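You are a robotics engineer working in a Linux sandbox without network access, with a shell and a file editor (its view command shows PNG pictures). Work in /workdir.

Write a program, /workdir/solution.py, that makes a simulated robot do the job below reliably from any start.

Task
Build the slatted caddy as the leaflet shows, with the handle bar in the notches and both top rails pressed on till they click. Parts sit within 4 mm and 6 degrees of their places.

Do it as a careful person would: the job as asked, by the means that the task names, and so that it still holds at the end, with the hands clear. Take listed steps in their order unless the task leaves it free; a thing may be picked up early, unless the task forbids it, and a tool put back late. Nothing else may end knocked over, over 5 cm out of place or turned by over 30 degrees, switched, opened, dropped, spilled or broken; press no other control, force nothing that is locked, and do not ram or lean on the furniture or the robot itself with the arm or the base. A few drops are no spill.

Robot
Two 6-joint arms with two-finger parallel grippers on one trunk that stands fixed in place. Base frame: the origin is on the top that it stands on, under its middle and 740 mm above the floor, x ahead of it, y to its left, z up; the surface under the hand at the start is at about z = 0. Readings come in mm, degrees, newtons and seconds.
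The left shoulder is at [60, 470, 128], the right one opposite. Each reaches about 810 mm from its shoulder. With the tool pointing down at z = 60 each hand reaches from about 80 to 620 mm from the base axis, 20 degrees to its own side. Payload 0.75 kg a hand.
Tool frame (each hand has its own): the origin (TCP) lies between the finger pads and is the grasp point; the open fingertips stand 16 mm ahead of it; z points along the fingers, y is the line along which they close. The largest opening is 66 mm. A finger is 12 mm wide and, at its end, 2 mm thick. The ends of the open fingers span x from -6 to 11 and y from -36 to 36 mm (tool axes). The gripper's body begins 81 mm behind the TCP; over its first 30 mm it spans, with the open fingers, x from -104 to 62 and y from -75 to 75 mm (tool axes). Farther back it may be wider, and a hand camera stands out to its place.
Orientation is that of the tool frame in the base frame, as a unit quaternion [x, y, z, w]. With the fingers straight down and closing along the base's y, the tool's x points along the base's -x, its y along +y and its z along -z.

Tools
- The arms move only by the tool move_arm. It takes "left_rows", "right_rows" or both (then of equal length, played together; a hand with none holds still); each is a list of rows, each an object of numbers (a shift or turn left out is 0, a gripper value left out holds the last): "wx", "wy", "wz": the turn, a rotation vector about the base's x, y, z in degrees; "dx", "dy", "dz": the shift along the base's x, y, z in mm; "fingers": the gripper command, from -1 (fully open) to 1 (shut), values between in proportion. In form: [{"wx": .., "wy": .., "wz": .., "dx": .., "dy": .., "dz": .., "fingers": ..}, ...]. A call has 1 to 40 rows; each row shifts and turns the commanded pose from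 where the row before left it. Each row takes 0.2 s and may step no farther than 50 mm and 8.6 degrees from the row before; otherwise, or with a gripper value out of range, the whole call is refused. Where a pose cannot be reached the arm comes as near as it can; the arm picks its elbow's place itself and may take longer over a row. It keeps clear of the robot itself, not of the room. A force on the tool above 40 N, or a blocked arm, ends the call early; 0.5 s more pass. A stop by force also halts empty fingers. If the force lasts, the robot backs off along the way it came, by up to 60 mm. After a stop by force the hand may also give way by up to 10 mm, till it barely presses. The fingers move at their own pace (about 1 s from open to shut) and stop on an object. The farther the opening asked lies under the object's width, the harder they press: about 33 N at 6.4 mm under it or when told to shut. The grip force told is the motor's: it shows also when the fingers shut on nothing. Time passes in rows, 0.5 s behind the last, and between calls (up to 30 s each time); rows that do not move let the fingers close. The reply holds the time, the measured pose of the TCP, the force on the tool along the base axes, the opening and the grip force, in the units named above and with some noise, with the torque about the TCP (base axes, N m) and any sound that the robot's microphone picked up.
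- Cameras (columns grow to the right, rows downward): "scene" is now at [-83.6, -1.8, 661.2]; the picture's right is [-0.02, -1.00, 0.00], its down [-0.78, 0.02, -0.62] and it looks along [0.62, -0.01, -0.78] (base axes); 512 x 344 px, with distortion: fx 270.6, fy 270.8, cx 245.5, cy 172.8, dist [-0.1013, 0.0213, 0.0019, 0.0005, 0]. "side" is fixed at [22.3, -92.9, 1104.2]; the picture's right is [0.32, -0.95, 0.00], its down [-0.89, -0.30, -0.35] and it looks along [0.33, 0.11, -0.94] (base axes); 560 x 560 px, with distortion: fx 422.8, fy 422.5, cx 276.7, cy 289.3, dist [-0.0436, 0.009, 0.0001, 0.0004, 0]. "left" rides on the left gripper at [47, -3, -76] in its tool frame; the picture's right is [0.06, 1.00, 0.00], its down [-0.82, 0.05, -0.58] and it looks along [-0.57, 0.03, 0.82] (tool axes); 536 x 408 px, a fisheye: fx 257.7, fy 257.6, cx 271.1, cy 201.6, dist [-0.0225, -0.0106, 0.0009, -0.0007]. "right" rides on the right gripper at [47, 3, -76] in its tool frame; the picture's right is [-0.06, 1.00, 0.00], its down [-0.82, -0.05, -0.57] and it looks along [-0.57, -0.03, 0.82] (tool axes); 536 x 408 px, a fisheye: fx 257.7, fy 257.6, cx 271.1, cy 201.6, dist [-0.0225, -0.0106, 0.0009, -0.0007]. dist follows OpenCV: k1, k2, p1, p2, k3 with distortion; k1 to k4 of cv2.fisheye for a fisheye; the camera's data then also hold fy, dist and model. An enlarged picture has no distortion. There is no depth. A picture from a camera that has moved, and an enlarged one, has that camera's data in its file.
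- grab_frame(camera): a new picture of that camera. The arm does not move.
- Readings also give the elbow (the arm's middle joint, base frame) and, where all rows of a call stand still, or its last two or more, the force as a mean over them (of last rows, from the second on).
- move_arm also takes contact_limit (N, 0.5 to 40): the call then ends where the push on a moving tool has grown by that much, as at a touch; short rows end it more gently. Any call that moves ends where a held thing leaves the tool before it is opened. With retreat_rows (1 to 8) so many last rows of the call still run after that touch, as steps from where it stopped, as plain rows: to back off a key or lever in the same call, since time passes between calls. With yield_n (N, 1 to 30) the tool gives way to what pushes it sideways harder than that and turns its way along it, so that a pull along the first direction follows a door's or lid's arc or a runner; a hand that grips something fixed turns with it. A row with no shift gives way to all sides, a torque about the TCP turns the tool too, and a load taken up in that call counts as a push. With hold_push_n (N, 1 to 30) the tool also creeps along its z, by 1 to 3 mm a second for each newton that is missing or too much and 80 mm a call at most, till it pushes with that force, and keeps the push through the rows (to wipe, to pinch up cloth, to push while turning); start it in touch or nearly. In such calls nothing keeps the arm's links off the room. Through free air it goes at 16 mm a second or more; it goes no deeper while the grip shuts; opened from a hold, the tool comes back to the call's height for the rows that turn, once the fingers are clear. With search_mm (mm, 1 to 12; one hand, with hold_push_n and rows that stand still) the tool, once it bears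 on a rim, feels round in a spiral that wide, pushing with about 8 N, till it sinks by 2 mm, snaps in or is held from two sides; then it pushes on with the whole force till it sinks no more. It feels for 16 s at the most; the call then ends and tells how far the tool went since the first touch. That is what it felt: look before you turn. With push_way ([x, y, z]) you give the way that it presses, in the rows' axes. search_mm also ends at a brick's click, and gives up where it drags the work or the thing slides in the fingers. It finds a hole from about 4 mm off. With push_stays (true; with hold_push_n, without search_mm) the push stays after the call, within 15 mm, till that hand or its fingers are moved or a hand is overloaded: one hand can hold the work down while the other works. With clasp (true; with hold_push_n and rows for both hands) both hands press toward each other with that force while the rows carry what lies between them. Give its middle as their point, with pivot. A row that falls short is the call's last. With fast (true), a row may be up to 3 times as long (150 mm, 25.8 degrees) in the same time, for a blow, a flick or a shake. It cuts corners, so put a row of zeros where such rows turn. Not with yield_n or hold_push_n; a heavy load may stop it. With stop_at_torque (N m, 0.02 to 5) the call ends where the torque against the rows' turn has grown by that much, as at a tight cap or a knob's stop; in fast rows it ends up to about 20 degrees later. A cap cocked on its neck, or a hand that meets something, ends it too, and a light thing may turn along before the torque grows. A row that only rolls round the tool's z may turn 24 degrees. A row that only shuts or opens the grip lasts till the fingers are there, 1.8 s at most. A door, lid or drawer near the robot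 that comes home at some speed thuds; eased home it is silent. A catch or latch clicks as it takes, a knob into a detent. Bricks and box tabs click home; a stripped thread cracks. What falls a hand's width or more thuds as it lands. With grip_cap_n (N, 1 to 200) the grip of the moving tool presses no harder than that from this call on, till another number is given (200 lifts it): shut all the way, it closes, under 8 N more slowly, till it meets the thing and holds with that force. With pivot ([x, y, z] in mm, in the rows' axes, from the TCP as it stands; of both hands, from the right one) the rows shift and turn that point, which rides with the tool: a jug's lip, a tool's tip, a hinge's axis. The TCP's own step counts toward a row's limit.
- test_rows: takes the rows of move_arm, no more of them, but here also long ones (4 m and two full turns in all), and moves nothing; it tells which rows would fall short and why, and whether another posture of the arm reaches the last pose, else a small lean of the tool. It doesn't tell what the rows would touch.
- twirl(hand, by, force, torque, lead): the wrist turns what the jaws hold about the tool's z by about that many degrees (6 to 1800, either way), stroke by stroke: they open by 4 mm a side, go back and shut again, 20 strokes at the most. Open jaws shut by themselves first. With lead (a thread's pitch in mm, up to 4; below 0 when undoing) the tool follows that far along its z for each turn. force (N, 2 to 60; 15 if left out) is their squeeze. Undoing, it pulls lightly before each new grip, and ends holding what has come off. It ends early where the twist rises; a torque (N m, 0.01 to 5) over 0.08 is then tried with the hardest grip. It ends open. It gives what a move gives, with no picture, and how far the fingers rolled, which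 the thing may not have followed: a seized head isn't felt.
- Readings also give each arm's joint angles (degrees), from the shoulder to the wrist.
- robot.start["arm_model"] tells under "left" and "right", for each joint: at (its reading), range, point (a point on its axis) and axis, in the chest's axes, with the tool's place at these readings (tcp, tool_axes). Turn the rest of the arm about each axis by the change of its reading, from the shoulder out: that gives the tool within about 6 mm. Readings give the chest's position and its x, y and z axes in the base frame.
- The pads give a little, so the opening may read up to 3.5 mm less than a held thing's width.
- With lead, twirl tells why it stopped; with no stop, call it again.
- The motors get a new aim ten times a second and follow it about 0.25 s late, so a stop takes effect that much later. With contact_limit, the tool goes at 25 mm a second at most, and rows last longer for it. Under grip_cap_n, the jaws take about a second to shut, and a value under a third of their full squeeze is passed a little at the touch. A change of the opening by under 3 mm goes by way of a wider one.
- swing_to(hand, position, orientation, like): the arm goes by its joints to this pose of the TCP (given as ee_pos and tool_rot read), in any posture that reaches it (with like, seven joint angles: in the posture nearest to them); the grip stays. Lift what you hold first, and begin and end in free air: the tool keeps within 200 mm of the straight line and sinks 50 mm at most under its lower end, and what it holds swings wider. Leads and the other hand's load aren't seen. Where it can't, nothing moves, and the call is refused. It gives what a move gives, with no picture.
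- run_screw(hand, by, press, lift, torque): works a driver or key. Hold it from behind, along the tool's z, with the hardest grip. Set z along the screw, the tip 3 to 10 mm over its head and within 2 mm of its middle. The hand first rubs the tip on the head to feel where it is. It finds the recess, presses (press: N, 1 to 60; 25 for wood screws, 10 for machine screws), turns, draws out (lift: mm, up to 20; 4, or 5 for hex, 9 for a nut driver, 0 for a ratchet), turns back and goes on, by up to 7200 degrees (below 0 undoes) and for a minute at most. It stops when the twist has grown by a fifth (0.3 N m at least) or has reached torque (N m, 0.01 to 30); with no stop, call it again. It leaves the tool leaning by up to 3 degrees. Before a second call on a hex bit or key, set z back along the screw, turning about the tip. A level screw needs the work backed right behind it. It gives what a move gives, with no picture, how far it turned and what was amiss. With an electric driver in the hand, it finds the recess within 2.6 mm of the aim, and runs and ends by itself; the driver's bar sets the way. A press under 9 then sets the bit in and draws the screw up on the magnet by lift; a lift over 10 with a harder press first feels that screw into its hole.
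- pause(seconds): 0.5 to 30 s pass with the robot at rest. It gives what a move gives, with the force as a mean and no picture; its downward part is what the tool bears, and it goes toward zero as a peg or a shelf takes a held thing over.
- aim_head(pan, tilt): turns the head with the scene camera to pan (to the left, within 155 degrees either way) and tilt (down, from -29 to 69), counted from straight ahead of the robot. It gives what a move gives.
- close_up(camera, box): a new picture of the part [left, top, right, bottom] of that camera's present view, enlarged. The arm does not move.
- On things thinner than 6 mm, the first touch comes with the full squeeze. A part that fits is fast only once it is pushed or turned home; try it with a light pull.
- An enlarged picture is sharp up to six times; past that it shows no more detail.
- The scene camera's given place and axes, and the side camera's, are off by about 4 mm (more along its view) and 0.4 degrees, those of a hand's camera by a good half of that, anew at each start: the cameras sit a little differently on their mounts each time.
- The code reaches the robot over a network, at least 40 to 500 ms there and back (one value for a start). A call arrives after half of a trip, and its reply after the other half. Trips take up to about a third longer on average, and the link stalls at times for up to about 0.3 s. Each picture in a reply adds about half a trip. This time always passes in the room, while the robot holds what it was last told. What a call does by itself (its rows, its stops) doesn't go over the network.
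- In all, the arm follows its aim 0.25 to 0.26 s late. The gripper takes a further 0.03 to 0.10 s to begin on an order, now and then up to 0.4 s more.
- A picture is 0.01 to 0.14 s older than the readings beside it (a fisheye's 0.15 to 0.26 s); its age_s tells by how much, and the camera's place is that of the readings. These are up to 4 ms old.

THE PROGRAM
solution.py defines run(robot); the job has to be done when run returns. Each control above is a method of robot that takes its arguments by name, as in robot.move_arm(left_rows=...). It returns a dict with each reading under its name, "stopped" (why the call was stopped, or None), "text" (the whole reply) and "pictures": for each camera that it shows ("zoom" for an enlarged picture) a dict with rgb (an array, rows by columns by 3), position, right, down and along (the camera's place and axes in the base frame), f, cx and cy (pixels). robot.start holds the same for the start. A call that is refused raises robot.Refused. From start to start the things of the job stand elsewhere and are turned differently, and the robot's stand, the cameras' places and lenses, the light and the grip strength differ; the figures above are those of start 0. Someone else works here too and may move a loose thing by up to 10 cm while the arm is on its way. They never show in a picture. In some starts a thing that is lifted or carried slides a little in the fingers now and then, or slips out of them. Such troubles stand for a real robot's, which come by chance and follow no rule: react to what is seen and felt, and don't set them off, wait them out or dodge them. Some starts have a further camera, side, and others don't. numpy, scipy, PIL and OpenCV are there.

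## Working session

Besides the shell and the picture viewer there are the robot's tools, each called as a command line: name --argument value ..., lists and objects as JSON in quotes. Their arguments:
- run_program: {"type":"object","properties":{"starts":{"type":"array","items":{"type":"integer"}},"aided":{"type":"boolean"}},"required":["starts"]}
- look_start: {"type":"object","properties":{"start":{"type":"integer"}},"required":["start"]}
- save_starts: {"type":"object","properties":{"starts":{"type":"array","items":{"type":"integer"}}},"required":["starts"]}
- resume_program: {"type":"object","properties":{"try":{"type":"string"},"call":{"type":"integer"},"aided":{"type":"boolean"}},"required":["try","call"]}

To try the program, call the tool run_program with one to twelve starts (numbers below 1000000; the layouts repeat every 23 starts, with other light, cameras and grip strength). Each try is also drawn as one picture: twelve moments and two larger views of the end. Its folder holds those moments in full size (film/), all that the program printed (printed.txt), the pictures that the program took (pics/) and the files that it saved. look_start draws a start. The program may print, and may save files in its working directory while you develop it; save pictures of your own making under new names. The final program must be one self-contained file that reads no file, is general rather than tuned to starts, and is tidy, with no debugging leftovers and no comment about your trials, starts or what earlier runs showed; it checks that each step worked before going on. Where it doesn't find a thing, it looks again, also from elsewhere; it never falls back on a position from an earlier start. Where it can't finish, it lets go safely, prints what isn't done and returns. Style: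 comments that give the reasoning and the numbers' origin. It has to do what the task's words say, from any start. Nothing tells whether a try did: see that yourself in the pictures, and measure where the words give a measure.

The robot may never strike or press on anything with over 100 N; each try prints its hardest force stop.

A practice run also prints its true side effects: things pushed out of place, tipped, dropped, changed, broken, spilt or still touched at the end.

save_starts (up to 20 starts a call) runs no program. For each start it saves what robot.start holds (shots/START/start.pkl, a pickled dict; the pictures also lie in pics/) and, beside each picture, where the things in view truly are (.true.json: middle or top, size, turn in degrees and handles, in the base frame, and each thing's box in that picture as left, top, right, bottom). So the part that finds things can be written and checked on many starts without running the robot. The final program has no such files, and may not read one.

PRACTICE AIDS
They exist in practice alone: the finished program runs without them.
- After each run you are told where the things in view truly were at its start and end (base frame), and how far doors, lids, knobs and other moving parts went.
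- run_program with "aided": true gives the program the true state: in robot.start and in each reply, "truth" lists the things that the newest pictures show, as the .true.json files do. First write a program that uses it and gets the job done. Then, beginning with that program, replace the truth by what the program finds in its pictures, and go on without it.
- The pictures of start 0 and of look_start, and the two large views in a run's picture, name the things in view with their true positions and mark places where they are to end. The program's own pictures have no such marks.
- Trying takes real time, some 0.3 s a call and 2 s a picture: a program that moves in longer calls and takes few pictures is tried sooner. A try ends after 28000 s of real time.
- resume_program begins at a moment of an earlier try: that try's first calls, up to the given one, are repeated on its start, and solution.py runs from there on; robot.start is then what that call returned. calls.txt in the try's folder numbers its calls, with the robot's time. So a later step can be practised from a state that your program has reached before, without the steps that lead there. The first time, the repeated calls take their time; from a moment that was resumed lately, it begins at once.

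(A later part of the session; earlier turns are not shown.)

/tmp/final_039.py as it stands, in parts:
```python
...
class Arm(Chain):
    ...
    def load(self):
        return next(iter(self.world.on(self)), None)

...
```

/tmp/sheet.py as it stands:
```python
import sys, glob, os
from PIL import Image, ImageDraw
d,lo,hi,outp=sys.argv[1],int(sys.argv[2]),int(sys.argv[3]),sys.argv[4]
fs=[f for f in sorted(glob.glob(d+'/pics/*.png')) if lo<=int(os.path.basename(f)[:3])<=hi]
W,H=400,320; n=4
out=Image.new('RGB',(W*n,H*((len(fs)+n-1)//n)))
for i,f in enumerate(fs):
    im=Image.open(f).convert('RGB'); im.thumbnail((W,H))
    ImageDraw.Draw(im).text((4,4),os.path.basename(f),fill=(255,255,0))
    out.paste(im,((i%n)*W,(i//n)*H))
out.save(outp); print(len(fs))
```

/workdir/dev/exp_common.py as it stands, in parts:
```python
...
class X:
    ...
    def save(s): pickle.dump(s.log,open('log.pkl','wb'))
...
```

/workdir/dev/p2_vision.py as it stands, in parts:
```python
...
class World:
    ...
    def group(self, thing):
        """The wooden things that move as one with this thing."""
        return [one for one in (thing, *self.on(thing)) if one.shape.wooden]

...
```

```bash
cd /workdir && cat > solution.py <<'EOF'
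def run(robot):
    s = robot.start
    print([l for l in s["text"].splitlines() if l.startswith(("time", "right_ee", "right_tool", "right_open", "right_mean")) or "heard" in l or "stopped" in l])
    for t in robot.grab_frame(camera="scene").get("truth", []):
        if "rail" in str(t.get("name", t)):
            print(t["centre"], t["tilt"], t["foot_top_z"])
EOF
sed -n 1155,1190p /tmp/final_039.py
```

```text
# Where along each part to grip it, best first. Off its middle, the hand's camera (47 mm to
# the tool's +x) looks straight down on the nearer end.
GRIP_SPOTS = {"long slat": (35, 20, 48, 5), "end slat": (0, 8, -8), "notched slat": (22, -22),
              "handle bar": (50, 30, 70, 0), "top rail": (0, 20, 38)}
HORNS = (-31, 31)  # spots beside the notch; any part can be gripped there from any side
FINGERTIP = 16.0
CLICK_FORCES = (15, 22, 30)  # the robot stops by itself at 40 N
APPROACH = 35.0  # height over the mouth from which the hand first looks
STAGES = np.array([60, 30, 12, 0])  # of an approach, at which the room is checked
UNREACHABLE = 100.0
PASSING = 8.0  # the cost of passing a part from hand to hand


def symmetries(kind):
    """Turns after which a part is the same."""
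    turns = [pose(), about(Z, 180)]
    return turns if kind == "notched slat" else turns + [about(X, 180), about(Y, 180)]


def grip_at(top, spot, tilt, short):
    """The tool's pose on a part that reaches top above and below its middle. The fingertips go
    26 mm deep, or end so much short of the underside."""
    tip = FINGERTIP * sin(90 - tilt) + 8 * abs(sin(tilt))
    return pose((spot, 0, max(top - 10, tip + short - top))) @ about(X, 180) @ about(Y, tilt)


def grips(kind):
    """Cost and tool pose, in the part's frame, of the grips with which it can be put in.
    A tilt along the part lengthens the reach."""
    for (rank, spot), tilt in product(enumerate(GRIP_SPOTS[kind]), (0, -6, 6, -12, 12, -24, 24)):
        yield 0.5 * rank + (tilt / 12) ** 2, grip_at(SHAPES[kind].size[2] / 2, spot, tilt, 3)


def side_grips(shape, spots, tilts):
```

resume_program --try "039_start311" --call 418 --aided true

```text
start 311: the program ran to its end; ended at 770 s after 1 calls; force stops 0; side effects: caddy handle is still touched; caddy rail is still touched; picture: runs/043_start311/film.png
truly, at the start (base frame, mm): caddy base middle [295.0, -19.0, 59.0], turned 78.0 degrees; long side slat middle [219.0, 226.0, 31.0], turned -83.0 degrees; plain end slat middle [368.0, -276.0, 31.0], turned -90.0 degrees; long side slat middle [270.0, 232.0, 31.0], turned -83.0 degrees; plain end slat middle [316.0, -276.0, 31.0], turned -90.0 degrees; long side slat middle [322.0, 238.0, 31.0], turned -83.0 degrees; notched end slat middle [264.0, -276.0, 31.0], turned -90.0 degrees; long side slat middle [374.0, 244.0, 31.0], turned -83.0 degrees; notched end slat middle [212.0, -275.0, 31.0], turned -90.0 degrees; handle bar middle [529.0, 323.0, 9.0], turned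 -165.0 degrees; top rail middle [251.0, -402.0, 8.0], turned -84.0 degrees; top rail middle [232.0, -540.0, 8.0], turned -121.0 degrees; slat holder middle [296.0, 235.0, 10.0], turned -83.0 degrees; leaflet middle [573.0, -28.0, 133.0], turned -88.0 degrees; slat holder middle [290.0, -276.0, 10.0], turned -90.0 degrees
truly, at the end (base frame, mm): caddy base middle [199.0, -45.0, 59.0], turned 116.0 degrees; long side slat middle [255.0, -18.0, 38.0], turned 115.0 degrees; plain end slat middle [156.0, 45.0, 38.0], turned 26.0 degrees; long side slat middle [143.0, -73.0, 39.0], turned -65.0 degrees; plain end slat middle [241.0, -136.0, 38.0], turned -154.0 degrees; long side slat middle [255.0, -19.0, 83.0], turned -65.0 degrees; notched end slat middle [241.0, -136.0, 83.0], turned -155.0 degrees; long side slat middle [143.0, -73.0, 84.0], turned -65.0 degrees; notched end slat middle [155.0, 46.0, 83.0], turned 25.0 degrees; handle bar middle [198.0, -44.0, 97.0], turned 115.0 degrees; top rail middle [243.0, -138.0, 114.0], turned 116.0 degrees; top rail middle [154.0, 47.0, 114.0], turned 115.0 degrees; slat holder middle [290.0, -276.0, 10.0], turned -90.0 degrees; leaflet middle [573.0, -28.0, 133.0], turned -88.0 degrees; slat holder middle [296.0, 235.0, 10.0], turned -83.0 degrees
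['time: 770.2', 'right_ee_pos: [245.6, -135.6, 120.1]', 'right_tool_rot: [0.964, 0.25, 0.087, -0.038]', 'right_mean force: [-6.44, -12.46, 31.02]', 'right_opening: 39.2']
[243.0, -138.0, 114.0] 0 [107.0, 122.0]
[154.0, 47.0, 114.0] 180 [107.0, 122.0]
```

resume_program --try "039_start311" --call 449 --aided true

```text
start 311: the program ran to its end; ended at 826 s after 1 calls; force stops 0; side effects: caddy rail is still touched; picture: runs/044_start311/film.png
truly, at the start (base frame, mm): caddy base middle [295.0, -19.0, 59.0], turned 78.0 degrees; long side slat middle [219.0, 226.0, 31.0], turned -83.0 degrees; plain end slat middle [368.0, -276.0, 31.0], turned -90.0 degrees; long side slat middle [270.0, 232.0, 31.0], turned -83.0 degrees; plain end slat middle [316.0, -276.0, 31.0], turned -90.0 degrees; long side slat middle [322.0, 238.0, 31.0], turned -83.0 degrees; notched end slat middle [264.0, -276.0, 31.0], turned -90.0 degrees; long side slat middle [374.0, 244.0, 31.0], turned -83.0 degrees; notched end slat middle [212.0, -275.0, 31.0], turned -90.0 degrees; handle bar middle [529.0, 323.0, 9.0], turned -165.0 degrees; top rail middle [251.0, -402.0, 8.0], turned -84.0 degrees; top rail middle [232.0, -540.0, 8.0], turned -121.0 degrees; slat holder middle [296.0, 235.0, 10.0], turned -83.0 degrees; leaflet middle [573.0, -28.0, 133.0], turned -88.0 degrees; slat holder middle [290.0, -276.0, 10.0], turned -90.0 degrees
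truly, at the end (base frame, mm): caddy base middle [199.0, -45.0, 59.0], turned 116.0 degrees; long side slat middle [255.0, -18.0, 39.0], turned 115.0 degrees; plain end slat middle [156.0, 46.0, 39.0], turned 26.0 degrees; long side slat middle [144.0, -73.0, 39.0], turned -65.0 degrees; plain end slat middle [242.0, -136.0, 38.0], turned -154.0 degrees; long side slat middle [255.0, -19.0, 83.0], turned -65.0 degrees; notched end slat middle [241.0, -136.0, 83.0], turned -155.0 degrees; long side slat middle [143.0, -73.0, 84.0], turned -64.0 degrees; notched end slat middle [156.0, 46.0, 83.0], turned 26.0 degrees; handle bar middle [198.0, -44.0, 97.0], turned 115.0 degrees; top rail middle [244.0, -138.0, 114.0], turned 116.0 degrees; top rail middle [154.0, 47.0, 114.0], turned 116.0 degrees; slat holder middle [290.0, -276.0, 10.0], turned -90.0 degrees; leaflet middle [573.0, -28.0, 133.0], turned -88.0 degrees; slat holder middle [296.0, 235.0, 10.0], turned -83.0 degrees
['time: 825.4', 'right_ee_pos: [242.6, -137.0, 124.7]', 'right_tool_rot: [-0.246, 0.969, 0.011, 0.009]', 'right_mean force: [-3.65, -5.91, 22.42]', 'right_opening: 39.1']
[244.0, -138.0, 114.0] 0 [107.0, 122.0]
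[154.0, 47.0, 114.0] 180 [107.0, 122.0]
```

```bash
cd /workdir && cp solution.py /tmp/probe.py; cp /tmp/final_039.py solution.py && tail -3 solution.py
```

```text
    for arm in builder.arms:
        arm.swing(PARK)
    builder.build()
```

```bash
cd /workdir && sed -n '311,378p' runs/039_start311/calls.txt | awk '{printf "%s:%s:%s ", $1,$2,substr($4,1,5)}'; echo; for d in runs/0[23]*; do if [ -f $d/mv.txt ]; then echo -n "$(basename $d):$(grep -c 'heard: snap' $d/mv.txt)/$(grep -c 'caddy is built' $d/printed.txt) "; fi; done; echo; grep -B3 -A1 "heard: snap" runs/036_start286/mv.txt | cut -c1-260
python - <<'EOF'
import glob,re
# length of each run of moves followed by two close-ups, for the last two insertions
for d in sorted(glob.glob('/workdir/runs/03[4589]_*')):
    k=[l.split()[3] for l in open(d+'/calls.txt') if len(l.split())>3]
    s=''.join('m' if x=='move_arm' else 'c' if x=='close_up' else 's' for x in k)
    runs=[len(m.group(1)) for m in re.finditer('cc(m+)cc',s)]
    tail=[len(m) for m in re.findall('m+',s)]
    print(d[-12:], [x for x in tail[-26:] if x>=8], end=' | ')
EOF
```

```text
311:578.1:swing 312:579.3:move_ 313:582.7:move_ 314:582.8:close 315:584.7:move_ 316:584.8:close 317:586.9:move_ 318:588.5:move_ 319:591.6:move_ 320:591.6:close 321:596.8:test_ 322:604.4:move_ 323:604.4:close 324:604.5:close 325:605.7:move_ 326:613.0:move_ 327:613.1:close 328:615.0:move_ 329:615.1:close 330:616.6:move_ 331:618.8:move_ 332:620.2:move_ 333:621.6:move_ 334:622.6:move_ 335:625.6:move_ 336:632.9:move_ 337:633.7:swing 338:633.8:close 339:634.1:test_ 340:641.8:move_ 341:641.9:close 342:642.0:close 343:645.5:move_ 344:645.6:close 345:645.7:close 346:648.3:move_ 347:649.6:move_ 348:651.0:move_ 349:652.4:move_ 350:658.6:move_ 351:658.7:close 352:658.8:close 353:661.6:move_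 354:663.2:move_ 355:664.5:move_ 356:666.1:move_ 357:667.7:move_ 358:669.3:move_ 359:670.7:move_ 360:672.1:move_ 361:673.5:move_ 362:675.4:move_ 363:677.0:move_ 364:678.6:move_ 365:680.2:move_ 366:681.6:move_ 367:683.0:move_ 368:684.3:move_ 369:685.7:move_ 370:687.9:move_ 371:688.9:move_ 372:691.7:move_ 373:691.7:close 374:691.9:close 375:693.2:test_ 376:700.5:move_ 377:701.2:swing 378:702.0:move_ 
020_start22:0/0 020_start9:0/0 021_start34:0/0 022_start34:0/0 023_start1:0/0 023_start2:0/0 023_start3:0/0 023_start4:0/0 023_start5:0/0 023_start6:0/0 024_start4:0/0 025_start6:0/0 026_start3:0/1 027_start5:0/1 028_start2:0/1 029_start237:0/1 029_start238:0/1 029_start239:0/0 029_start240:0/1 029_start242:0/1 029_start243:0/1 029_start245:0/1 029_start246:0/1 029_start247:0/0 029_start249:0/1 029_start250:0/1 029_start252:0/1 030_start230:0/1 030_start231:0/1 030_start232:0/1 030_start234:0/1 030_start235:0/1 030_start236:0/1 030_start239:0/1 030_start241:0/1 030_start244:0/1 030_start247:0/1 030_start248:0/1 030_start251:0/1 031_start253:0/1 031_start254:0/1 031_start255:0/1 031_start256:0/1 031_start257:0/1 031_start258:0/1 031_start259:0/1 031_start260:0/1 031_start261:0/1 031_start262:0/1 031_start263:0/1 031_start264:0/1 032_start10:0/0 032_start11:0/1 032_start12:0/1 032_start14:0/0 032_start15:0/1 032_start16:0/0 032_start7:0/1 032_start8:0/1 033_start10:0/0 033_start16:0/1 033_start17:0/1 033_start18:0/0 033_start19:0/1 033_start20:0/1 033_start21:0/1 033_start23:0/1 036_start286:0/1 
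034_start265 [9, 10] | 034_start266 [8, 8] | 034_start267 [8] | 034_start268 [8] | 034_start269 [8] | 034_start270 [8] | 034_start271 [8] | 034_start272 [8] | 034_start273 [8] | 034_start274 [8, 9] | 034_start275 [8] | 034_start276 [8] | 035_start277 [8, 8] | 035_start278 [9, 9] | 035_start279 [] | 035_start280 [8, 8] | 035_start281 [8] | 035_start282 [9, 8] | 035_start283 [8, 8] | 035_start284 [8, 8] | 035_start285 [8, 8] | 035_start286 [9] | 035_start287 [] | 038_start288 [8] | 038_start289 [8] | 038_start290 [9] | 038_start291 [8] | 038_start292 [8] | 038_start293 [8] | 038_start294 [8, 8] | 038_start295 [8] | 038_start296 [8] | 038_start297 [8] | 038_start298 [9, 9, 9] | 038_start309 [8] | 039_start299 [8, 8] | 039_start300 [8] | 039_start301 [9] | 039_start302 [8] | 039_start303 [8] | 039_start304 [8, 8] | 039_start305 [8] | 039_start306 [8] | 039_start307 [8] | 039_start308 [8, 8] | 039_start310 [8, 8] | 039_start311 [20, 18, 23, 20] | 
```

```bash
cd /workdir && cat > solution.py <<'EOF'
def run(robot):
    s = robot.start
    side = "left" if s["left_ee_pos"][2] < s["right_ee_pos"][2] else "right"
    def show(r):
        print([l for l in r["text"].splitlines() if l.startswith((side + "_ee", side + "_open", side + "_mean")) or "heard" in l or "stopped" in l])
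    def truth():
        print([(t["name"], t["centre"][2], t["tilt"]) for t in robot.grab_frame(camera="scene").get("truth", []) if "rail" in t["name"] or "base" in t["name"]])
    show(s); truth()
    for _ in range(5):
        show(robot.move_arm(**{side + "_rows": 4 * [{"dz": 3.0}] + 2 * [{"dz": 0.0}]})); truth()
EOF
```

```text
(no output)
```

resume_program --try "039_start311" --call 490 --aided true

```text
start 311: the program ran to its end; ended at 901 s after 11 calls; force stops 0; side effects: caddy rail is still touched; picture: runs/045_start311/film.png
truly, at the start (base frame, mm): caddy base middle [295.0, -19.0, 59.0], turned 78.0 degrees; long side slat middle [219.0, 226.0, 31.0], turned -83.0 degrees; plain end slat middle [368.0, -276.0, 31.0], turned -90.0 degrees; long side slat middle [270.0, 232.0, 31.0], turned -83.0 degrees; plain end slat middle [316.0, -276.0, 31.0], turned -90.0 degrees; long side slat middle [322.0, 238.0, 31.0], turned -83.0 degrees; notched end slat middle [264.0, -276.0, 31.0], turned -90.0 degrees; long side slat middle [374.0, 244.0, 31.0], turned -83.0 degrees; notched end slat middle [212.0, -275.0, 31.0], turned -90.0 degrees; handle bar middle [529.0, 323.0, 9.0], turned -165.0 degrees; top rail middle [251.0, -402.0, 8.0], turned -84.0 degrees; top rail middle [232.0, -540.0, 8.0], turned -121.0 degrees; slat holder middle [296.0, 235.0, 10.0], turned -83.0 degrees; leaflet middle [573.0, -28.0, 133.0], turned -88.0 degrees; slat holder middle [290.0, -276.0, 10.0], turned -90.0 degrees
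truly, at the end (base frame, mm): caddy base middle [198.0, -47.0, 59.0], turned 115.0 degrees; long side slat middle [254.0, -20.0, 39.0], turned 115.0 degrees; plain end slat middle [156.0, 44.0, 39.0], turned 26.0 degrees; long side slat middle [143.0, -75.0, 39.0], turned -65.0 degrees; plain end slat middle [241.0, -138.0, 39.0], turned -155.0 degrees; long side slat middle [255.0, -21.0, 84.0], turned -65.0 degrees; notched end slat middle [241.0, -138.0, 84.0], turned -155.0 degrees; long side slat middle [142.0, -74.0, 84.0], turned -65.0 degrees; notched end slat middle [156.0, 44.0, 84.0], turned 25.0 degrees; handle bar middle [197.0, -46.0, 97.0], turned 115.0 degrees; top rail middle [242.0, -141.0, 142.0], turned 116.0 degrees; top rail middle [154.0, 46.0, 114.0], turned 115.0 degrees; slat holder middle [290.0, -276.0, 10.0], turned -90.0 degrees; leaflet middle [573.0, -28.0, 133.0], turned -88.0 degrees; slat holder middle [296.0, 235.0, 10.0], turned -83.0 degrees
['right_ee_pos: [245.5, -134.7, 120.6]', 'right_mean force: [-4.87, -11.01, 31.88]', 'right_opening: 39.2']
[('caddy base', 59.0, 0), ('top rail', 114.0, 0), ('top rail', 114.0, 180)]
['right_ee_pos: [245.6, -134.5, 120.6]', 'right_mean force: [-1.1, -4.84, 14.76]', 'right_opening: 39.2']
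[('caddy base', 59.0, 0), ('top rail', 114.0, 0), ('top rail', 114.0, 180)]
['right_ee_pos: [244.6, -135.4, 121.6]', 'right_mean force: [0.82, 1.65, 0.66]', 'right_opening: 39.0', 'heard: pop']
[('caddy base', 59.0, 0), ('top rail', 115.0, 0), ('top rail', 114.0, 180)]
['right_ee_pos: [242.9, -138.0, 127.5]', 'right_mean force: [-0.23, -0.18, -1.82]', 'right_opening: 39.0']
[('caddy base', 59.0, 0), ('top rail', 121.0, 2), ('top rail', 114.0, 180)]
['right_ee_pos: [243.2, -138.5, 135.7]', 'right_mean force: [0.38, 0.19, -1.64]', 'right_opening: 39.0']
[('caddy base', 59.0, 0), ('top rail', 130.0, 2), ('top rail', 114.0, 180)]
['right_ee_pos: [243.0, -138.5, 147.9]', 'right_mean force: [0.26, 0.29, -2.35]', 'right_opening: 39.0']
[('caddy base', 59.0, 0), ('top rail', 142.0, 2), ('top rail', 114.0, 180)]
```

resume_program --try "039_start311" --call 369 --aided true

```text
start 311: the program ran to its end; ended at 695 s after 11 calls; force stops 0; side effects: caddy rail is still touched; picture: runs/046_start311/film.png
truly, at the start (base frame, mm): caddy base middle [295.0, -19.0, 59.0], turned 78.0 degrees; long side slat middle [219.0, 226.0, 31.0], turned -83.0 degrees; plain end slat middle [368.0, -276.0, 31.0], turned -90.0 degrees; long side slat middle [270.0, 232.0, 31.0], turned -83.0 degrees; plain end slat middle [316.0, -276.0, 31.0], turned -90.0 degrees; long side slat middle [322.0, 238.0, 31.0], turned -83.0 degrees; notched end slat middle [264.0, -276.0, 31.0], turned -90.0 degrees; long side slat middle [374.0, 244.0, 31.0], turned -83.0 degrees; notched end slat middle [212.0, -275.0, 31.0], turned -90.0 degrees; handle bar middle [529.0, 323.0, 9.0], turned -165.0 degrees; top rail middle [251.0, -402.0, 8.0], turned -84.0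 degrees; top rail middle [232.0, -540.0, 8.0], turned -121.0 degrees; slat holder middle [296.0, 235.0, 10.0], turned -83.0 degrees; leaflet middle [573.0, -28.0, 133.0], turned -88.0 degrees; slat holder middle [290.0, -276.0, 10.0], turned -90.0 degrees
truly, at the end (base frame, mm): caddy base middle [198.0, -44.0, 59.0], turned 115.0 degrees; long side slat middle [254.0, -18.0, 39.0], turned 114.0 degrees; plain end slat middle [157.0, 47.0, 39.0], turned 25.0 degrees; long side slat middle [143.0, -71.0, 39.0], turned -65.0 degrees; plain end slat middle [240.0, -135.0, 39.0], turned -155.0 degrees; long side slat middle [255.0, -19.0, 84.0], turned -65.0 degrees; notched end slat middle [239.0, -136.0, 84.0], turned -155.0 degrees; long side slat middle [142.0, -71.0, 84.0], turned -65.0 degrees; notched end slat middle [156.0, 47.0, 84.0], turned 25.0 degrees; handle bar middle [197.0, -44.0, 97.0], turned 114.0 degrees; top rail middle [251.0, -402.0, 8.0], turned -84.0 degrees; top rail middle [155.0, 50.0, 138.0], turned 115.0 degrees; slat holder middle [296.0, 235.0, 10.0], turned -83.0 degrees; slat holder middle [290.0, -276.0, 10.0], turned -90.0 degrees; leaflet middle [573.0, -28.0, 133.0], turned -88.0 degrees
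['left_ee_pos: [134.4, 36.7, 116.2]', 'left_mean force: [-1.41, 11.8, 25.62]', 'left_opening: 39.4']
[('caddy base', 59.0, 0), ('top rail', 8.0, 0), ('top rail', 114.0, 180)]
['left_ee_pos: [134.3, 36.5, 116.0]', 'left_mean force: [-1.43, 5.85, 14.67]', 'left_opening: 39.4']
[('caddy base', 59.0, 0), ('top rail', 8.0, 0), ('top rail', 114.0, 180)]
['left_ee_pos: [134.4, 37.5, 116.5]', 'left_mean force: [-1.41, 0.69, 1.12]', 'left_opening: 39.3']
[('caddy base', 59.0, 0), ('top rail', 8.0, 0), ('top rail', 115.0, 180)]
['left_ee_pos: [134.8, 39.5, 119.6]', 'left_mean force: [0.34, -1.07, -3.28]', 'left_opening: 39.3']
[('caddy base', 59.0, 0), ('top rail', 8.0, 0), ('top rail', 118.0, 178)]
['left_ee_pos: [134.5, 40.1, 127.2]', 'left_mean force: [0.18, -0.11, -2.01]', 'left_opening: 39.3']
[('caddy base', 59.0, 0), ('top rail', 8.0, 0), ('top rail', 126.0, 178)]
['left_ee_pos: [134.5, 39.7, 139.6]', 'left_mean force: [0.19, 0.11, -2.1]', 'left_opening: 39.3']
[('caddy base', 59.0, 0), ('top rail', 8.0, 0), ('top rail', 138.0, 178)]
```

```bash
cd /workdir && cp solution.py /tmp/probe_lift.py; cp /tmp/final_039.py solution.py && tail -3 solution.py
```

```text
    for arm in builder.arms:
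        arm.swing(PARK)
    builder.build()
```

```bash
cd /workdir && cmp solution.py /tmp/final_039.py && echo "solution.py is the clean build"
python - <<'EOF'
import glob, json, collections
c=collections.Counter()
for f in glob.glob('/workdir/shots/*/pics/*scene*.true.json')+glob.glob('/workdir/shots/*/*scene*.true.json'):
    t=json.load(open(f))
    t=t if isinstance(t,list) else t.get('things',t)
    for x in t:
        c[(x['name'],x.get('tilt'))]+=1
print(c)
EOF
grep -n "rail" runs/036_start286/dbg.txt | cut -c1-170 | tail -25; grep -n "#D" dev/p4_job.py | cut -c1-200
```

```text
solution.py is the clean build
Counter({('long side slat', 90): 160, ('plain end slat', 90): 80, ('notched end slat', 90): 80, ('top rail', 0): 80, ('slat holder', 0): 80, ('caddy base', 0): 40, ('handle bar', 0): 40, ('leaflet', 0): 39})
345:[321 600s]    fit215 right top railx1 1.00 d=0.1/0.1
346:[321 600s]    fit216 scene top railx1 0.86 d=0.4/0.1
351:[328 613s]    fit219 right top railx1 1.00 d=0.1/0.2
352:[328 613s]    fit220 scene top railx1 0.95 d=0.3/0.0
359:[336 624s]    fit223 right top railx1 0.99 d=0.6/0.3
360:[336 624s]    fit224 scene top railx1 0.94 d=0.3/0.1
361:[336 624s] SEATED top rail [ 0.1 -0.1  0.6  0.  -0.3  0.3] 0.961483626450181
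363:[338 624s] PLAN pick top rail right [20.   0.  12.2] [-0.1 -0.  -1. ] [ 0.  -0.1 -1. ]
364:[341 631s]    fit225 right top railx1 1.00 d=3.4/0.2
365:[343 633s]    fit226 right top railx1 1.00 d=0.5/0.1
368:[347 640s]    fit227 right top railx1 1.00 d=0.6/0.5
371:[348 640s] PLAN put top rail right [103.    0.  113.5] [ 84.3  32.4  63.5 -10.3  83.1  67.6]
374:[351 647s]    fit230 right top railx1 1.00 d=0.1/0.1
375:[351 647s]    fit231 scene top railx1 1.00 d=0.2/0.0
379:[354 650s]    fit234 right top railx1 1.00 d=0.0/0.1
380:[354 650s]    fit235 scene top railx1 0.91 d=0.0/0.0
385:[360 661s]    fit238 right top railx1 1.00 d=0.4/0.8
386:[360 661s]    fit239 scene top railx1 1.00 d=0.1/0.0
393:[371 677s]    fit242 right top railx1 1.00 d=0.4/0.2
394:[371 677s]    fit243 scene top railx1 1.00 d=0.1/0.0
395:[371 677s] SEATED top rail [-0.1  0.1  0.4  0.1  0.1  0.2] 0.999473821573579
397:[378 692s]    fit245 scene top railx1 1.00 d=0.0/0.0
398:[378 692s] SEATED top rail [-0.1  0.   0.5  0.2  0.1  0.2] 0.9999999999999999
399:[378 692s]    fit246 scene top railx1 0.99 d=0.1/0.1
400:[378 692s] SEATED top rail [-0.1 -0.1  0.9  0.4 -0.2  0.2] 0.9945419592395315
282:                    debug("RECOVER found", part.kind, part.at()[:3, 3], part.at()[2, :3], part.support)  #D
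328:        debug("survey", [(t.kind, t.at()[:3, 3].round().tolist(), round(heading(t.at()))) for t in self.world.on(None)], "lost", [t.kind for t in self.lost()])  #D
391:        debug("SWUNG")  #D
414:                debug("SEATED", part.kind, self.offset(part, seat.turned), support)  #D
724:        debug("grip miss", change(pose(), inv(tool) @ arm.at()), arm.force)  #D
726:        debug("opening", arm.opening, arm.force)  #D
747:        debug("in hand", change(inv(grip), part.local()), arm.opening)  #D
760:        debug("PASS", part.kind, giver.side, inv(part.local())[:3, 2:].T.ravel(), grip[:3, 2:].T.ravel(), frame[:3, 3])  #D
776:            debug("in hand", change(inv(grip), part.local()), taker.opening)  #D
780:        debug("NUDGE", shift, arm.side, tool[:3, 2:].T.ravel(), press)  #D
790:        debug("touch", arm.force, change(tool, arm.at()))  #D
792:        debug("slid", arm.force, change(tool, arm.at()))  #D
833:        debug("slide", change(self.base.at(), goal), arm.side, thing.kind, grip[:3, 3])  #D
841:            debug("left", left, arm.force)  #D
880:            debug("hover", off, self.offset(part, place), change(part.nominal, part.local()))  #D
886:        debug("pushed", self.offset(part, place), arm.force)  #D
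890:        debug("entered?", self.offset(part, place), change(part.nominal, part.local()))  #D
910:        debug("down", self.offset(part, place), arm.force, stopped)  #D
914:                debug("pressed", self.offset(part, place), arm.force)  #D
925:        debug("above", self.offset(part, place), "mouth", seat.mouth)  #D
966:                        debug("PLAN put", kind, arm.side, seat.place[:3, 3], arm.joints(self.base.at() @ place @ grip))  #D
983:                    debug("PLAN pick", kind, way[0].side, way[1][:3, 3], way[1][:3, 2], (part.at() @ way[1])[:3, 2])  #D
1014:            checkpoint(self)  #D
1038:                debug("TROUBLE", trouble)  #D
1039:                checkpoint(self)  #D
```

```bash
cd /workdir && sed -n 169,222p solution.py; sed -n 1127,1154p solution.py; sed -n 1190,1232p solution.py; sed -n 1572,1656p solution.py; sed -n 1713,1731p solution.py; sed -n 1864,1940p solution.py; grep -n "symmetries" solution.py
```

```text
# The caddy, measured by fitting these models to close pictures. The base's origin is under
# its plate, each other part's in its middle; x runs along the length and z up.
PLATE_TOP, POST_TOP, PEG_TOP = 16.0, 106.0, 119.0
POST_X, POST_Y, POST = 100.0, 62.0, 34.0
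GROOVE_WIDTH, GROOVE_DEPTH = 13.3, 8.0
PEG_X, PEG_Y = 103.0, 65.0
SLAT_HEIGHT, SLAT_THICK = 45.0, 12.0
NOTCH_WIDTH, NOTCH_DEPTH = 21.0, 17.0
CORNERS = list(product((-1, 1), repeat=2))


def base_shape():
    boxes, pegs = [box(240, 164, (0, PLATE_TOP))], []
    face, wall, floor = POST / 2, GROOVE_WIDTH / 2, GROOVE_DEPTH - POST / 2
    for sx, sy in CORNERS:
        # A post is its core and the cheeks of the grooves in its two inner faces.
        for x, y in [((floor, face), (floor, face)), ((-face, floor), (wall, face)),
                     ((wall, face), (-face, floor)), ((-face, -wall), (-face, -wall))]:
            boxes.append(box(sx * np.add(POST_X, x), sy * np.add(POST_Y, y), (PLATE_TOP, POST_TOP)))
        pegs.append(box(8, 8, (POST_TOP, PEG_TOP)) + (sx * PEG_X, sy * PEG_Y, 0))
    return Shape(boxes, 1.0, pegs)


def notched_shape():
    top = SLAT_HEIGHT / 2
    horns = [box((s * NOTCH_WIDTH / 2, s * 52), SLAT_THICK, SLAT_HEIGHT) for s in (-1, 1)]
    return Shape([box(NOTCH_WIDTH, SLAT_THICK, (-top, top - NOTCH_DEPTH)), *horns], 1.0)


SLOTS = 52.0 * np.arange(-1.5, 2)  # where a holder's four slats stand, along its y
HOLDER_FLOOR = 8.0


def holder_shape(width):
    ribs = [box(width, (y + s * 7, y + s * 13), (0, 20)) for y in SLOTS for s in (-1, 1)]
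    return Shape([box(width, 200, (0, HOLDER_FLOOR)), *ribs])


SHAPES = {
    "base": base_shape(),
    "long slat": Shape([box(179, SLAT_THICK, SLAT_HEIGHT)], 1.0),
    "end slat": Shape([box(104, SLAT_THICK, SLAT_HEIGHT)], 1.0),
    "notched slat": notched_shape(),
    "handle bar": Shape([box(186, 28, 17), box((93, 106), 20, 17), box((-93, -106), 20, 17)], 1.5),
    "top rail": Shape([box(164, 40, 15)], 1.5),
    "long holder": holder_shape(140),
    "end holder": holder_shape(80),
    # An A3 sheet, from the middle of its lower edge; the thickness stands for its prop.
    "leaflet": Shape([box((0, 60), 420, (0, 297))], warm=True),
}
LEAFLET_LEAN = 27.0
ROUND_LEAFLET = Shape([box((-10, 60), 450, (-10, 315))])  # with the error of its place
TABLE = box((-20, 730), (-660, 520), (-1, 0))  # the part of it on which things may lie

class Seat:
    """A part's place on the base. mouth is how far above it the part first meets the caddy."""

    def __init__(self, step, kind, x, y, foot, first_touch):
        self.step, self.kind, self.mouth = step, kind, first_touch - foot
        self.part = self.turned = None  # the part that is in it, and that part's pose
        self.place = pose((x, y, foot + SHAPES[kind].size[2] / 2), 90 * Z if x else 0 * Z)
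        self.grips = [(cost, grip) for cost, grip in grips(kind) if self.leaves_room(grip)]

    def leaves_room(self, grip):
        """Whether a hand with this grip stays clear of the posts."""
        fingers = finger_shape(open_for(SHAPES[self.kind].size[1]))
        tool, base = self.place @ grip, SHAPES["base"]
        return all(distance(moved(tool, fill(shape.boxes, 8)), base.boxes).min() > margin
                   for shape, margin in [(fingers, 1), (WRIST, 5)])


def leaflet_seats():
    """The leaflet's steps 2 to 7; step 1 is the base itself."""
    upper, notch = PLATE_TOP + SLAT_HEIGHT, POST_TOP - NOTCH_DEPTH
    rows = [(2, "long slat", 0, POST_Y, PLATE_TOP, POST_TOP),
            (3, "end slat", POST_X, 0, PLATE_TOP, POST_TOP),
            (4, "long slat", 0, POST_Y, upper, POST_TOP),
            (5, "notched slat", POST_X, 0, upper, POST_TOP),
            (6, "handle bar", 0, 0, notch, POST_TOP),
            (7, "top rail", PEG_X, 0, POST_TOP, PEG_TOP)]
    return [Seat(step, kind, s * x, s * y, foot, touch) for step, kind, x, y, foot, touch in rows
            for s in ((-1, 1) if x or y else (1,))]
def side_grips(shape, spots, tilts):
    """Cost and tool pose of grips from all four long sides."""
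    for roll, yaw, spot, tilt in product(range(0, 360, 90), (0, 180), spots, tilts):
        turn = about(X, roll) @ about(Z, yaw)
        grip = turn @ grip_at(abs(turn[:3, 2]) @ shape.size / 2, spot - 8 * sin(tilt), tilt, 2)
        if distance(moved(grip, fill(WRIST.boxes, 15)), shape.boxes).min() > 8:
            yield (spot / 50) ** 2 + (tilt / 25) ** 2, grip


def end_grips(shape):
    for yaw, roll in product((0, 180), range(0, 360, 90)):
        yield 2, about(Z, yaw) @ about(X, roll) @ pose((shape.size[0] / 2 - 10) * X) @ about(Y, -90)


def any_grips(kind):
    """For a part that can't be taken as usual."""
    shape = SHAPES[kind]
    far = shape.size[0] / 2 - (30 if kind == "handle bar" else 16)  # the bar's ends are narrower
    spots = HORNS if kind == "notched slat" else np.linspace(-far, far, 2 * int(far / 18) + 1)
    return [*side_grips(shape, spots, range(-60, 61, 20)), *end_grips(shape)]


def width_in(shape, grip):
    return abs(grip[:3, 1]) @ shape.size


def fit_together(shape, *two):
    """Whether two hands can have these grips on one part. Each comes from its own side, so
    that they meet at about a right angle."""
    if not 55 < angle(two[0][:3, 2], two[1][:3, 2]) < 118:
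        return False
    a, b = (np.r_[finger_shape(open_for(width_in(shape, grip))).boxes, WRIST.boxes] for grip in two)
    relative = inv(two[0]) @ two[1]
    return all(distance(moved(frame, fill(one, 14)), other).min() > 6
               for frame, one, other in [(relative, b, a), (inv(relative), a, b)])


def onward_cost(shape, grip, ways):
    """The cost of the first of the other hand's ways whose grip fits together with this one."""
    costs = (cost for cost, second, _ in ways if fit_together(shape, grip, second))
    return next(costs, UNREACHABLE)


        return [seat for seat in self.seats if seat.part is None]

    def built(self):
        return [seat.part for seat in self.seats if seat.part]

    def other(self, arm):
        return self.arms[arm is self.arms[0]]

    def spare(self, kind):
        """Parts of a kind that are not built in: first one in a hand, then those that lie
        about, the uppermost first, and of those in a holder the nearest to the robot."""
        used = self.built()
        parts = [one for one in self.parts if one.kind == kind and one.known and one not in used]
        return sorted(parts, key=lambda one: (one.parent not in self.arms,
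                                              one.parent in self.holders,
                                              -round(one.at()[2, 3] / 20), one.at()[0, 3]))

    def is_clear(self, arm, path, opening, skip=(), room=1.5):
        """Whether the hand can go through these poses, of which the last is the deepest."""
        path, tool = arm.joints(path), path[-1]
        if arm.clearance(path, opening, [*skip, *self.arms]).min() < room:
            return False
        # Near its own foot or the trunk, the robot has limits of its own.
        risky = norm(arm.wrist(tool)[:2]) < 300 or norm(tool[:2, 3]) < 190
        return not (risky and arm.refuses(path[-1]))

    def can_take(self, arm, part, grip):
        tool, opening = part.at() @ grip, open_for(width_in(part.shape, grip))
        # The last 4 mm are within the error of a fallen part's height, and are gone by feel.
        path = np.r_[raised(tool, [50, 20]), backed(tool, STAGES + 4)]
        return self.is_clear(arm, path, opening, [part])

    def can_put(self, arm, part, grip, place):
        tool, opening = self.base.at() @ place @ grip, open_for(part.shape.size[1])
        return self.is_clear(arm, raised(tool, STAGES), opening, [part], 0)

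    def ways_in(self, arm, kind, grip):
        """Cost, seat and the part's pose on the base, for each way to put in a part so gripped."""
        seats, ways = self.open_seats(), []
        for seat, turn in product(seats, symmetries(kind)):
            tool = self.base.at() @ seat.place @ turn @ grip
            if seat.step == seats[0].step and tool[2, 2] < -0.8:
                ways.append((effort(arm, tool, seat.mouth + APPROACH), seat, seat.place @ turn))
        return cheapest(ways)

    def usual_grips(self, arm, kind):
        """Cost and grip, and the part's pose on the base, for all that this arm can put in."""
        return cheapest((cost + more, turn @ grip, place) for (cost, grip), turn
                        in product(self.open_seats()[0].grips, symmetries(kind))
                        for more, _, place in self.ways_in(arm, kind, turn @ grip))

    def direct_pick(self, part):
        """The easiest arm and grip that take a part and put it in, or None."""
        ways = cheapest((cost + effort(arm, part.at() @ grip, 55), arm, grip, place)
                        for arm in self.arms
                        for cost, grip, place in self.usual_grips(arm, part.kind))
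        for _, arm, grip, place in ways:
            if self.can_take(arm, part, grip) and self.can_put(arm, part, grip, place):
                return arm, grip
        return None

    def second_grips(self, arm, part, passes=2):
        """Like usual_grips, and also grips (with no pose) from which it is passed on again."""
        ways = self.usual_grips(arm, part.kind)
        if passes:
            onward = self.second_grips(self.other(arm), part, passes - 1)
            for cost, grip in *end_grips(part.shape), *side_grips(part.shape, HORNS, [0]):
                ways.append((cost + PASSING + onward_cost(part.shape, grip, onward), grip, None))
        return cheapest(ways)

    def relay_pick(self, part):
        """The easiest arm and grip that take a part for the other hand to take over, or None."""
        onward = {arm: self.second_grips(self.other(arm), part) for arm in self.arms}
        ways, best, least = [], None, UNREACHABLE
        for (cost, grip), arm in product(any_grips(part.kind), self.arms):
            tool = part.at() @ grip
            cost += (angle(tool[:3, 2], -Z) / 30) ** 2 + effort(arm, tool, 55)
            ways.append((cost, arm, grip))
        for cost, arm, grip in cheapest(ways):
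            if onward[arm] and cost + onward[arm][0][0] < least and self.can_take(arm, part, grip):
                cost += onward_cost(part.shape, grip, onward[arm])
                if cost < least:
                    best, least = (arm, grip), cost
        return best

    def meeting(self, part, grips):
        """A pose in the air at which the left and the right hand can have these grips, or None.
        Both point down and inwards alike. Beyond the caddy is best, in case the part falls."""
        left, right = grips[self.arms[0]], grips[self.arms[1]]
        up, side = -unit(left[:3, 2] + right[:3, 2]), unit(right[:3, 2] - left[:3, 2])
        centred = np.eye(4)
        centred[:3, :3] = np.cross(side, up), side, up
        centred = centred @ pose(-(left[:3, 3] + right[:3, 3]) / 2)
        ways = []
        for x, z, yaw in product((270, 320, 370), (200, 250), (0, -20, 20)):
            frame = pose((x, 0, z), yaw * Z) @ centred
            ways.append((z / 50 - x / 100 + abs(yaw) / 20
                         + sum(effort(arm, frame @ grips[arm], 70) for arm in self.arms), frame))
        for _, frame in cheapest(ways):
            if all(self.is_clear(arm, backed(frame @ grips[arm], STAGES), 66,
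                                 [] if arm.load else [part], 20) for arm in self.arms):
                return frame
        return None

    def pass_on(self, giver):
        """Passes the held part to the other hand."""
        part, taker = giver.load, self.other(giver)
        for _, grip, place in self.second_grips(taker, part):
            if fit_together(part.shape, inv(part.local()), grip) and (
                    place is None or self.can_put(taker, part, grip, place)):
                frame = self.meeting(part, {giver: inv(part.local()), taker: grip})
                if frame is not None:
                    break
        else:
            raise Trouble(f"the {part.kind} can't be put in as it is held")
        if taker not in self.calibrated:
            self.take_turn(taker)
        self.take_turn(giver)
        giver.travel(giver.joints(frame @ inv(part.local())))
        self.check_grip(giver)
        self.feel(part, [self.hand_picture(giver), self.scene_picture([part])])
        # If it has slid on the way, the passing is planned anew.
        if fit_together(part.shape, inv(part.local()), grip):
            opening = open_for(giver.opening)
            self.take(taker, part, grip)
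            giver.fingers(opening)
            self.withdraw(giver, 70, backed)
            self.park(giver)
            self.check_grip(taker)
            self.feel(part, [self.hand_picture(taker)])

    def nudge(self, part, arm, tool, press, shift):
        """Slides a fallen part that no hand can grip to where there is more room."""
        touch = inv(part.at()) @ tool
        self.nudges.append((part.at()[:3, 3], shift))
        self.take_turn(arm)
        arm.fingers(0)
        arm.travel(arm.joints(backed(tool, 50)))
        self.see(arm, part)
        tool = part.at() @ touch
        arm.go(backed(tool, 20))
        arm.follow(arm.line(raised(tool, -press), 4), pressing=True, contact_limit=12)
        arm.follow(arm.line(pose(shift) @ raised(tool, -press), 5), pressing=True, contact_limit=15)
        self.withdraw(arm, 50)
        self.lose(part)
        part.last_place += shift
        self.back_off()
        self.survey()

    def set_down(self, arm):
        """Lays the held part on a free spot of the table, well away from its edges."""
        part = arm.load
        spots = grid(np.arange(120, 520, 30), np.arange(-480, 481, 30), [20])
        spots = spots[np.abs(norm(spots - arm.shoulder) - 390) < 80]
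        room = np.minimum(spots - TABLE[0], TABLE[1] - spots)[:, :2].min(1)
        for owner, frame, shape in self.world.bodies():
            if owner not in (*self.arms, part):
                room = np.minimum(room, distance(moved(inv(frame), spots), shape.hull[None]))
        spot = spots[room.argmax()]
        tool = pose(spot, bearing(spot - arm.shoulder) * Z) @ DOWN
        self.take_turn(arm)
        arm.travel(arm.joints(raised(tool, 190)))
        arm.follow(arm.line(tool, 5), pressing=True, contact_limit=6)
        arm.fingers(66)
        self.lose(part)
        self.withdraw(arm, 120)

    def withdraw(self, arm, length, way=raised):
        """Straight up or back as far as the arm gets, and slowly while it is among things."""
        lengths = np.r_[0, 3, 7, 12, 18, np.arange(26, length, 12)]
        path = arm.joints(way(arm.at(), np.r_[lengths[lengths < length], length]))
        path = path[joint_room(path) > 0]
        stopped = arm.follow(path, pressing=True) if len(path) else None
        if arm.load and arm.force[2] < -7:  # a part weighs under 1 N, the caddy some 10
            arm.follow(path[::-1], pressing=True)
            arm.fingers(open_for(arm.opening))
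            self.lose(arm.load)
            raise Trouble("the caddy came up with the part")
        if stopped:
            raise Trouble(f"the {arm.side} arm was held up ({stopped})")

1170:def symmetries(kind):
1551:        for seat, turn in product(self.open_seats(), symmetries(part.kind)):
1611:        for seat, turn in product(seats, symmetries(kind)):
1620:                        in product(self.open_seats()[0].grips, symmetries(kind))
1743:                                             for turn in symmetries(seat.kind)))
1744:                tools = raised(seat.place @ symmetries(seat.kind)[:2] @ grip, seat.mouth + APPROACH)
1791:            for (cost, grip), turn in product(seat.grips, symmetries(seat.kind)[:2]):
```

```bash
cd /workdir && for d in runs/0*; do if [ -f $d/dbg.txt ]; then n=$(grep -c "heard: snap" $d/dbg.txt); p=$(grep -c "PASS top rail" $d/dbg.txt); r=$(grep -c "RECOVER found top rail" $d/dbg.txt); q=$(grep -c "pressed" $d/dbg.txt); b=$(grep -c "caddy is built" $d/printed.txt); if [ "$p$r" != "00" ] || { [ $b = 1 ] && [ $n != 2 ]; }; then echo "$(basename $d) snaps=$n pressed=$q passes=$p recovered=$r built=$b"; fi; fi; done; grep -h "PASS top rail" runs/0*/dbg.txt | cut -c1-200
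```

```text
022_start34 snaps=2 pressed=2 passes=4 recovered=0 built=0
023_start2 snaps=1 pressed=1 passes=1 recovered=2 built=0
028_start2 snaps=1 pressed=1 passes=0 recovered=1 built=1
029_start242 snaps=3 pressed=5 passes=0 recovered=0 built=1
030_start232 snaps=1 pressed=6 passes=1 recovered=0 built=1
030_start247 snaps=2 pressed=2 passes=2 recovered=0 built=1
031_start255 snaps=2 pressed=2 passes=1 recovered=0 built=1
032_start11 snaps=2 pressed=2 passes=0 recovered=1 built=1
032_start12 snaps=1 pressed=4 passes=1 recovered=0 built=1
032_start16 snaps=1 pressed=1 passes=0 recovered=1 built=0
032_start7 snaps=2 pressed=2 passes=2 recovered=0 built=1
033_start17 snaps=1 pressed=4 passes=0 recovered=0 built=1
033_start20 snaps=2 pressed=2 passes=1 recovered=1 built=1
[3763 7837s] PASS top rail right [[ 0.  -0.  -1. ]
[3780 7873s] PASS top rail left [[-1.   0.   0. ]
[3834 7977s] PASS top rail right [[-0.1 -0.  -1. ]
[3851 8014s] PASS top rail left [[-1.   0.  -0. ]
[561 1311s] PASS top rail right [-0.7 -0.  -0.7  5.6  0.   9.7] [ -0.4  -0.    0.9 -20.    0.  -13.4] [370.   -3.  206.8]
[335 651s] PASS top rail right [-0.7  0.  -0.7  6.4 -0.1 10.5] [ -0.4  -0.    0.9 -20.    0.  -13.4] [369.9  -2.6 206.4]
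[347 697s] PASS top rail right [  0.4  -0.   -0.9 -39.1   0.   14.2] [  0.   1.  -0.  31. -10.   0.] [369.2   2.2 190.7]
[369 758s] PASS top rail left [ 0.   1.  -0.  30.7 -9.5  0. ] [  0.    0.   -1.  -38.    0.   11.5] [366.4   0.7 192.6]
[358 637s] PASS top rail right [-0.7  0.  -0.7  6.4  0.   9.4] [  0.2   0.   -1.  -38.    0.   12.8] [320.  -18.4 194.2]
[534 1205s] PASS top rail right [-0.6 -0.  -0.8 28.  -0.  13. ] [ -0.4   0.    0.9   0.   -0.  -13.4] [369.9   1.8 236.1]
[562 1119s] PASS top rail right [ 0.   0.  -1.  37.7  0.  12.7] [  0.   1.  -0. -31. -10.   0.] [373.4   0.9 192. ]
[579 1162s] PASS top rail left [ -0.    1.    0.  -30.7 -10.9  -0. ] [ 0.  -0.  -1.  38.   0.  11.5] [373.6   0.2 192.1]
[487 933s] PASS top rail right [-0.6  0.  -0.8 46.7 -0.1 13.2] [ 0.4 -0.  -0.9  0.   0.  13.4] [319.8  21.6 184. ]
```

```bash
cd /workdir && python /tmp/sheet.py runs/039_start311 345 398 /tmp/s311b.png; python - <<'EOF'
from PIL import Image
import glob
fs=sorted(glob.glob('/workdir/runs/039_start311/pics/*_zoom.png'))
print([ (f[-12:-9], Image.open(f).size) for f in fs[-4:]])
a=Image.open(fs[-1]).convert('RGB'); a=a.resize((a.width*2,a.height*2),Image.LANCZOS); a.save('/tmp/last311.png')
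EOF
```

```text
17
[('525', (536, 536)), ('546', (536, 536)), ('547', (512, 346)), ('555', (512, 346))]
```

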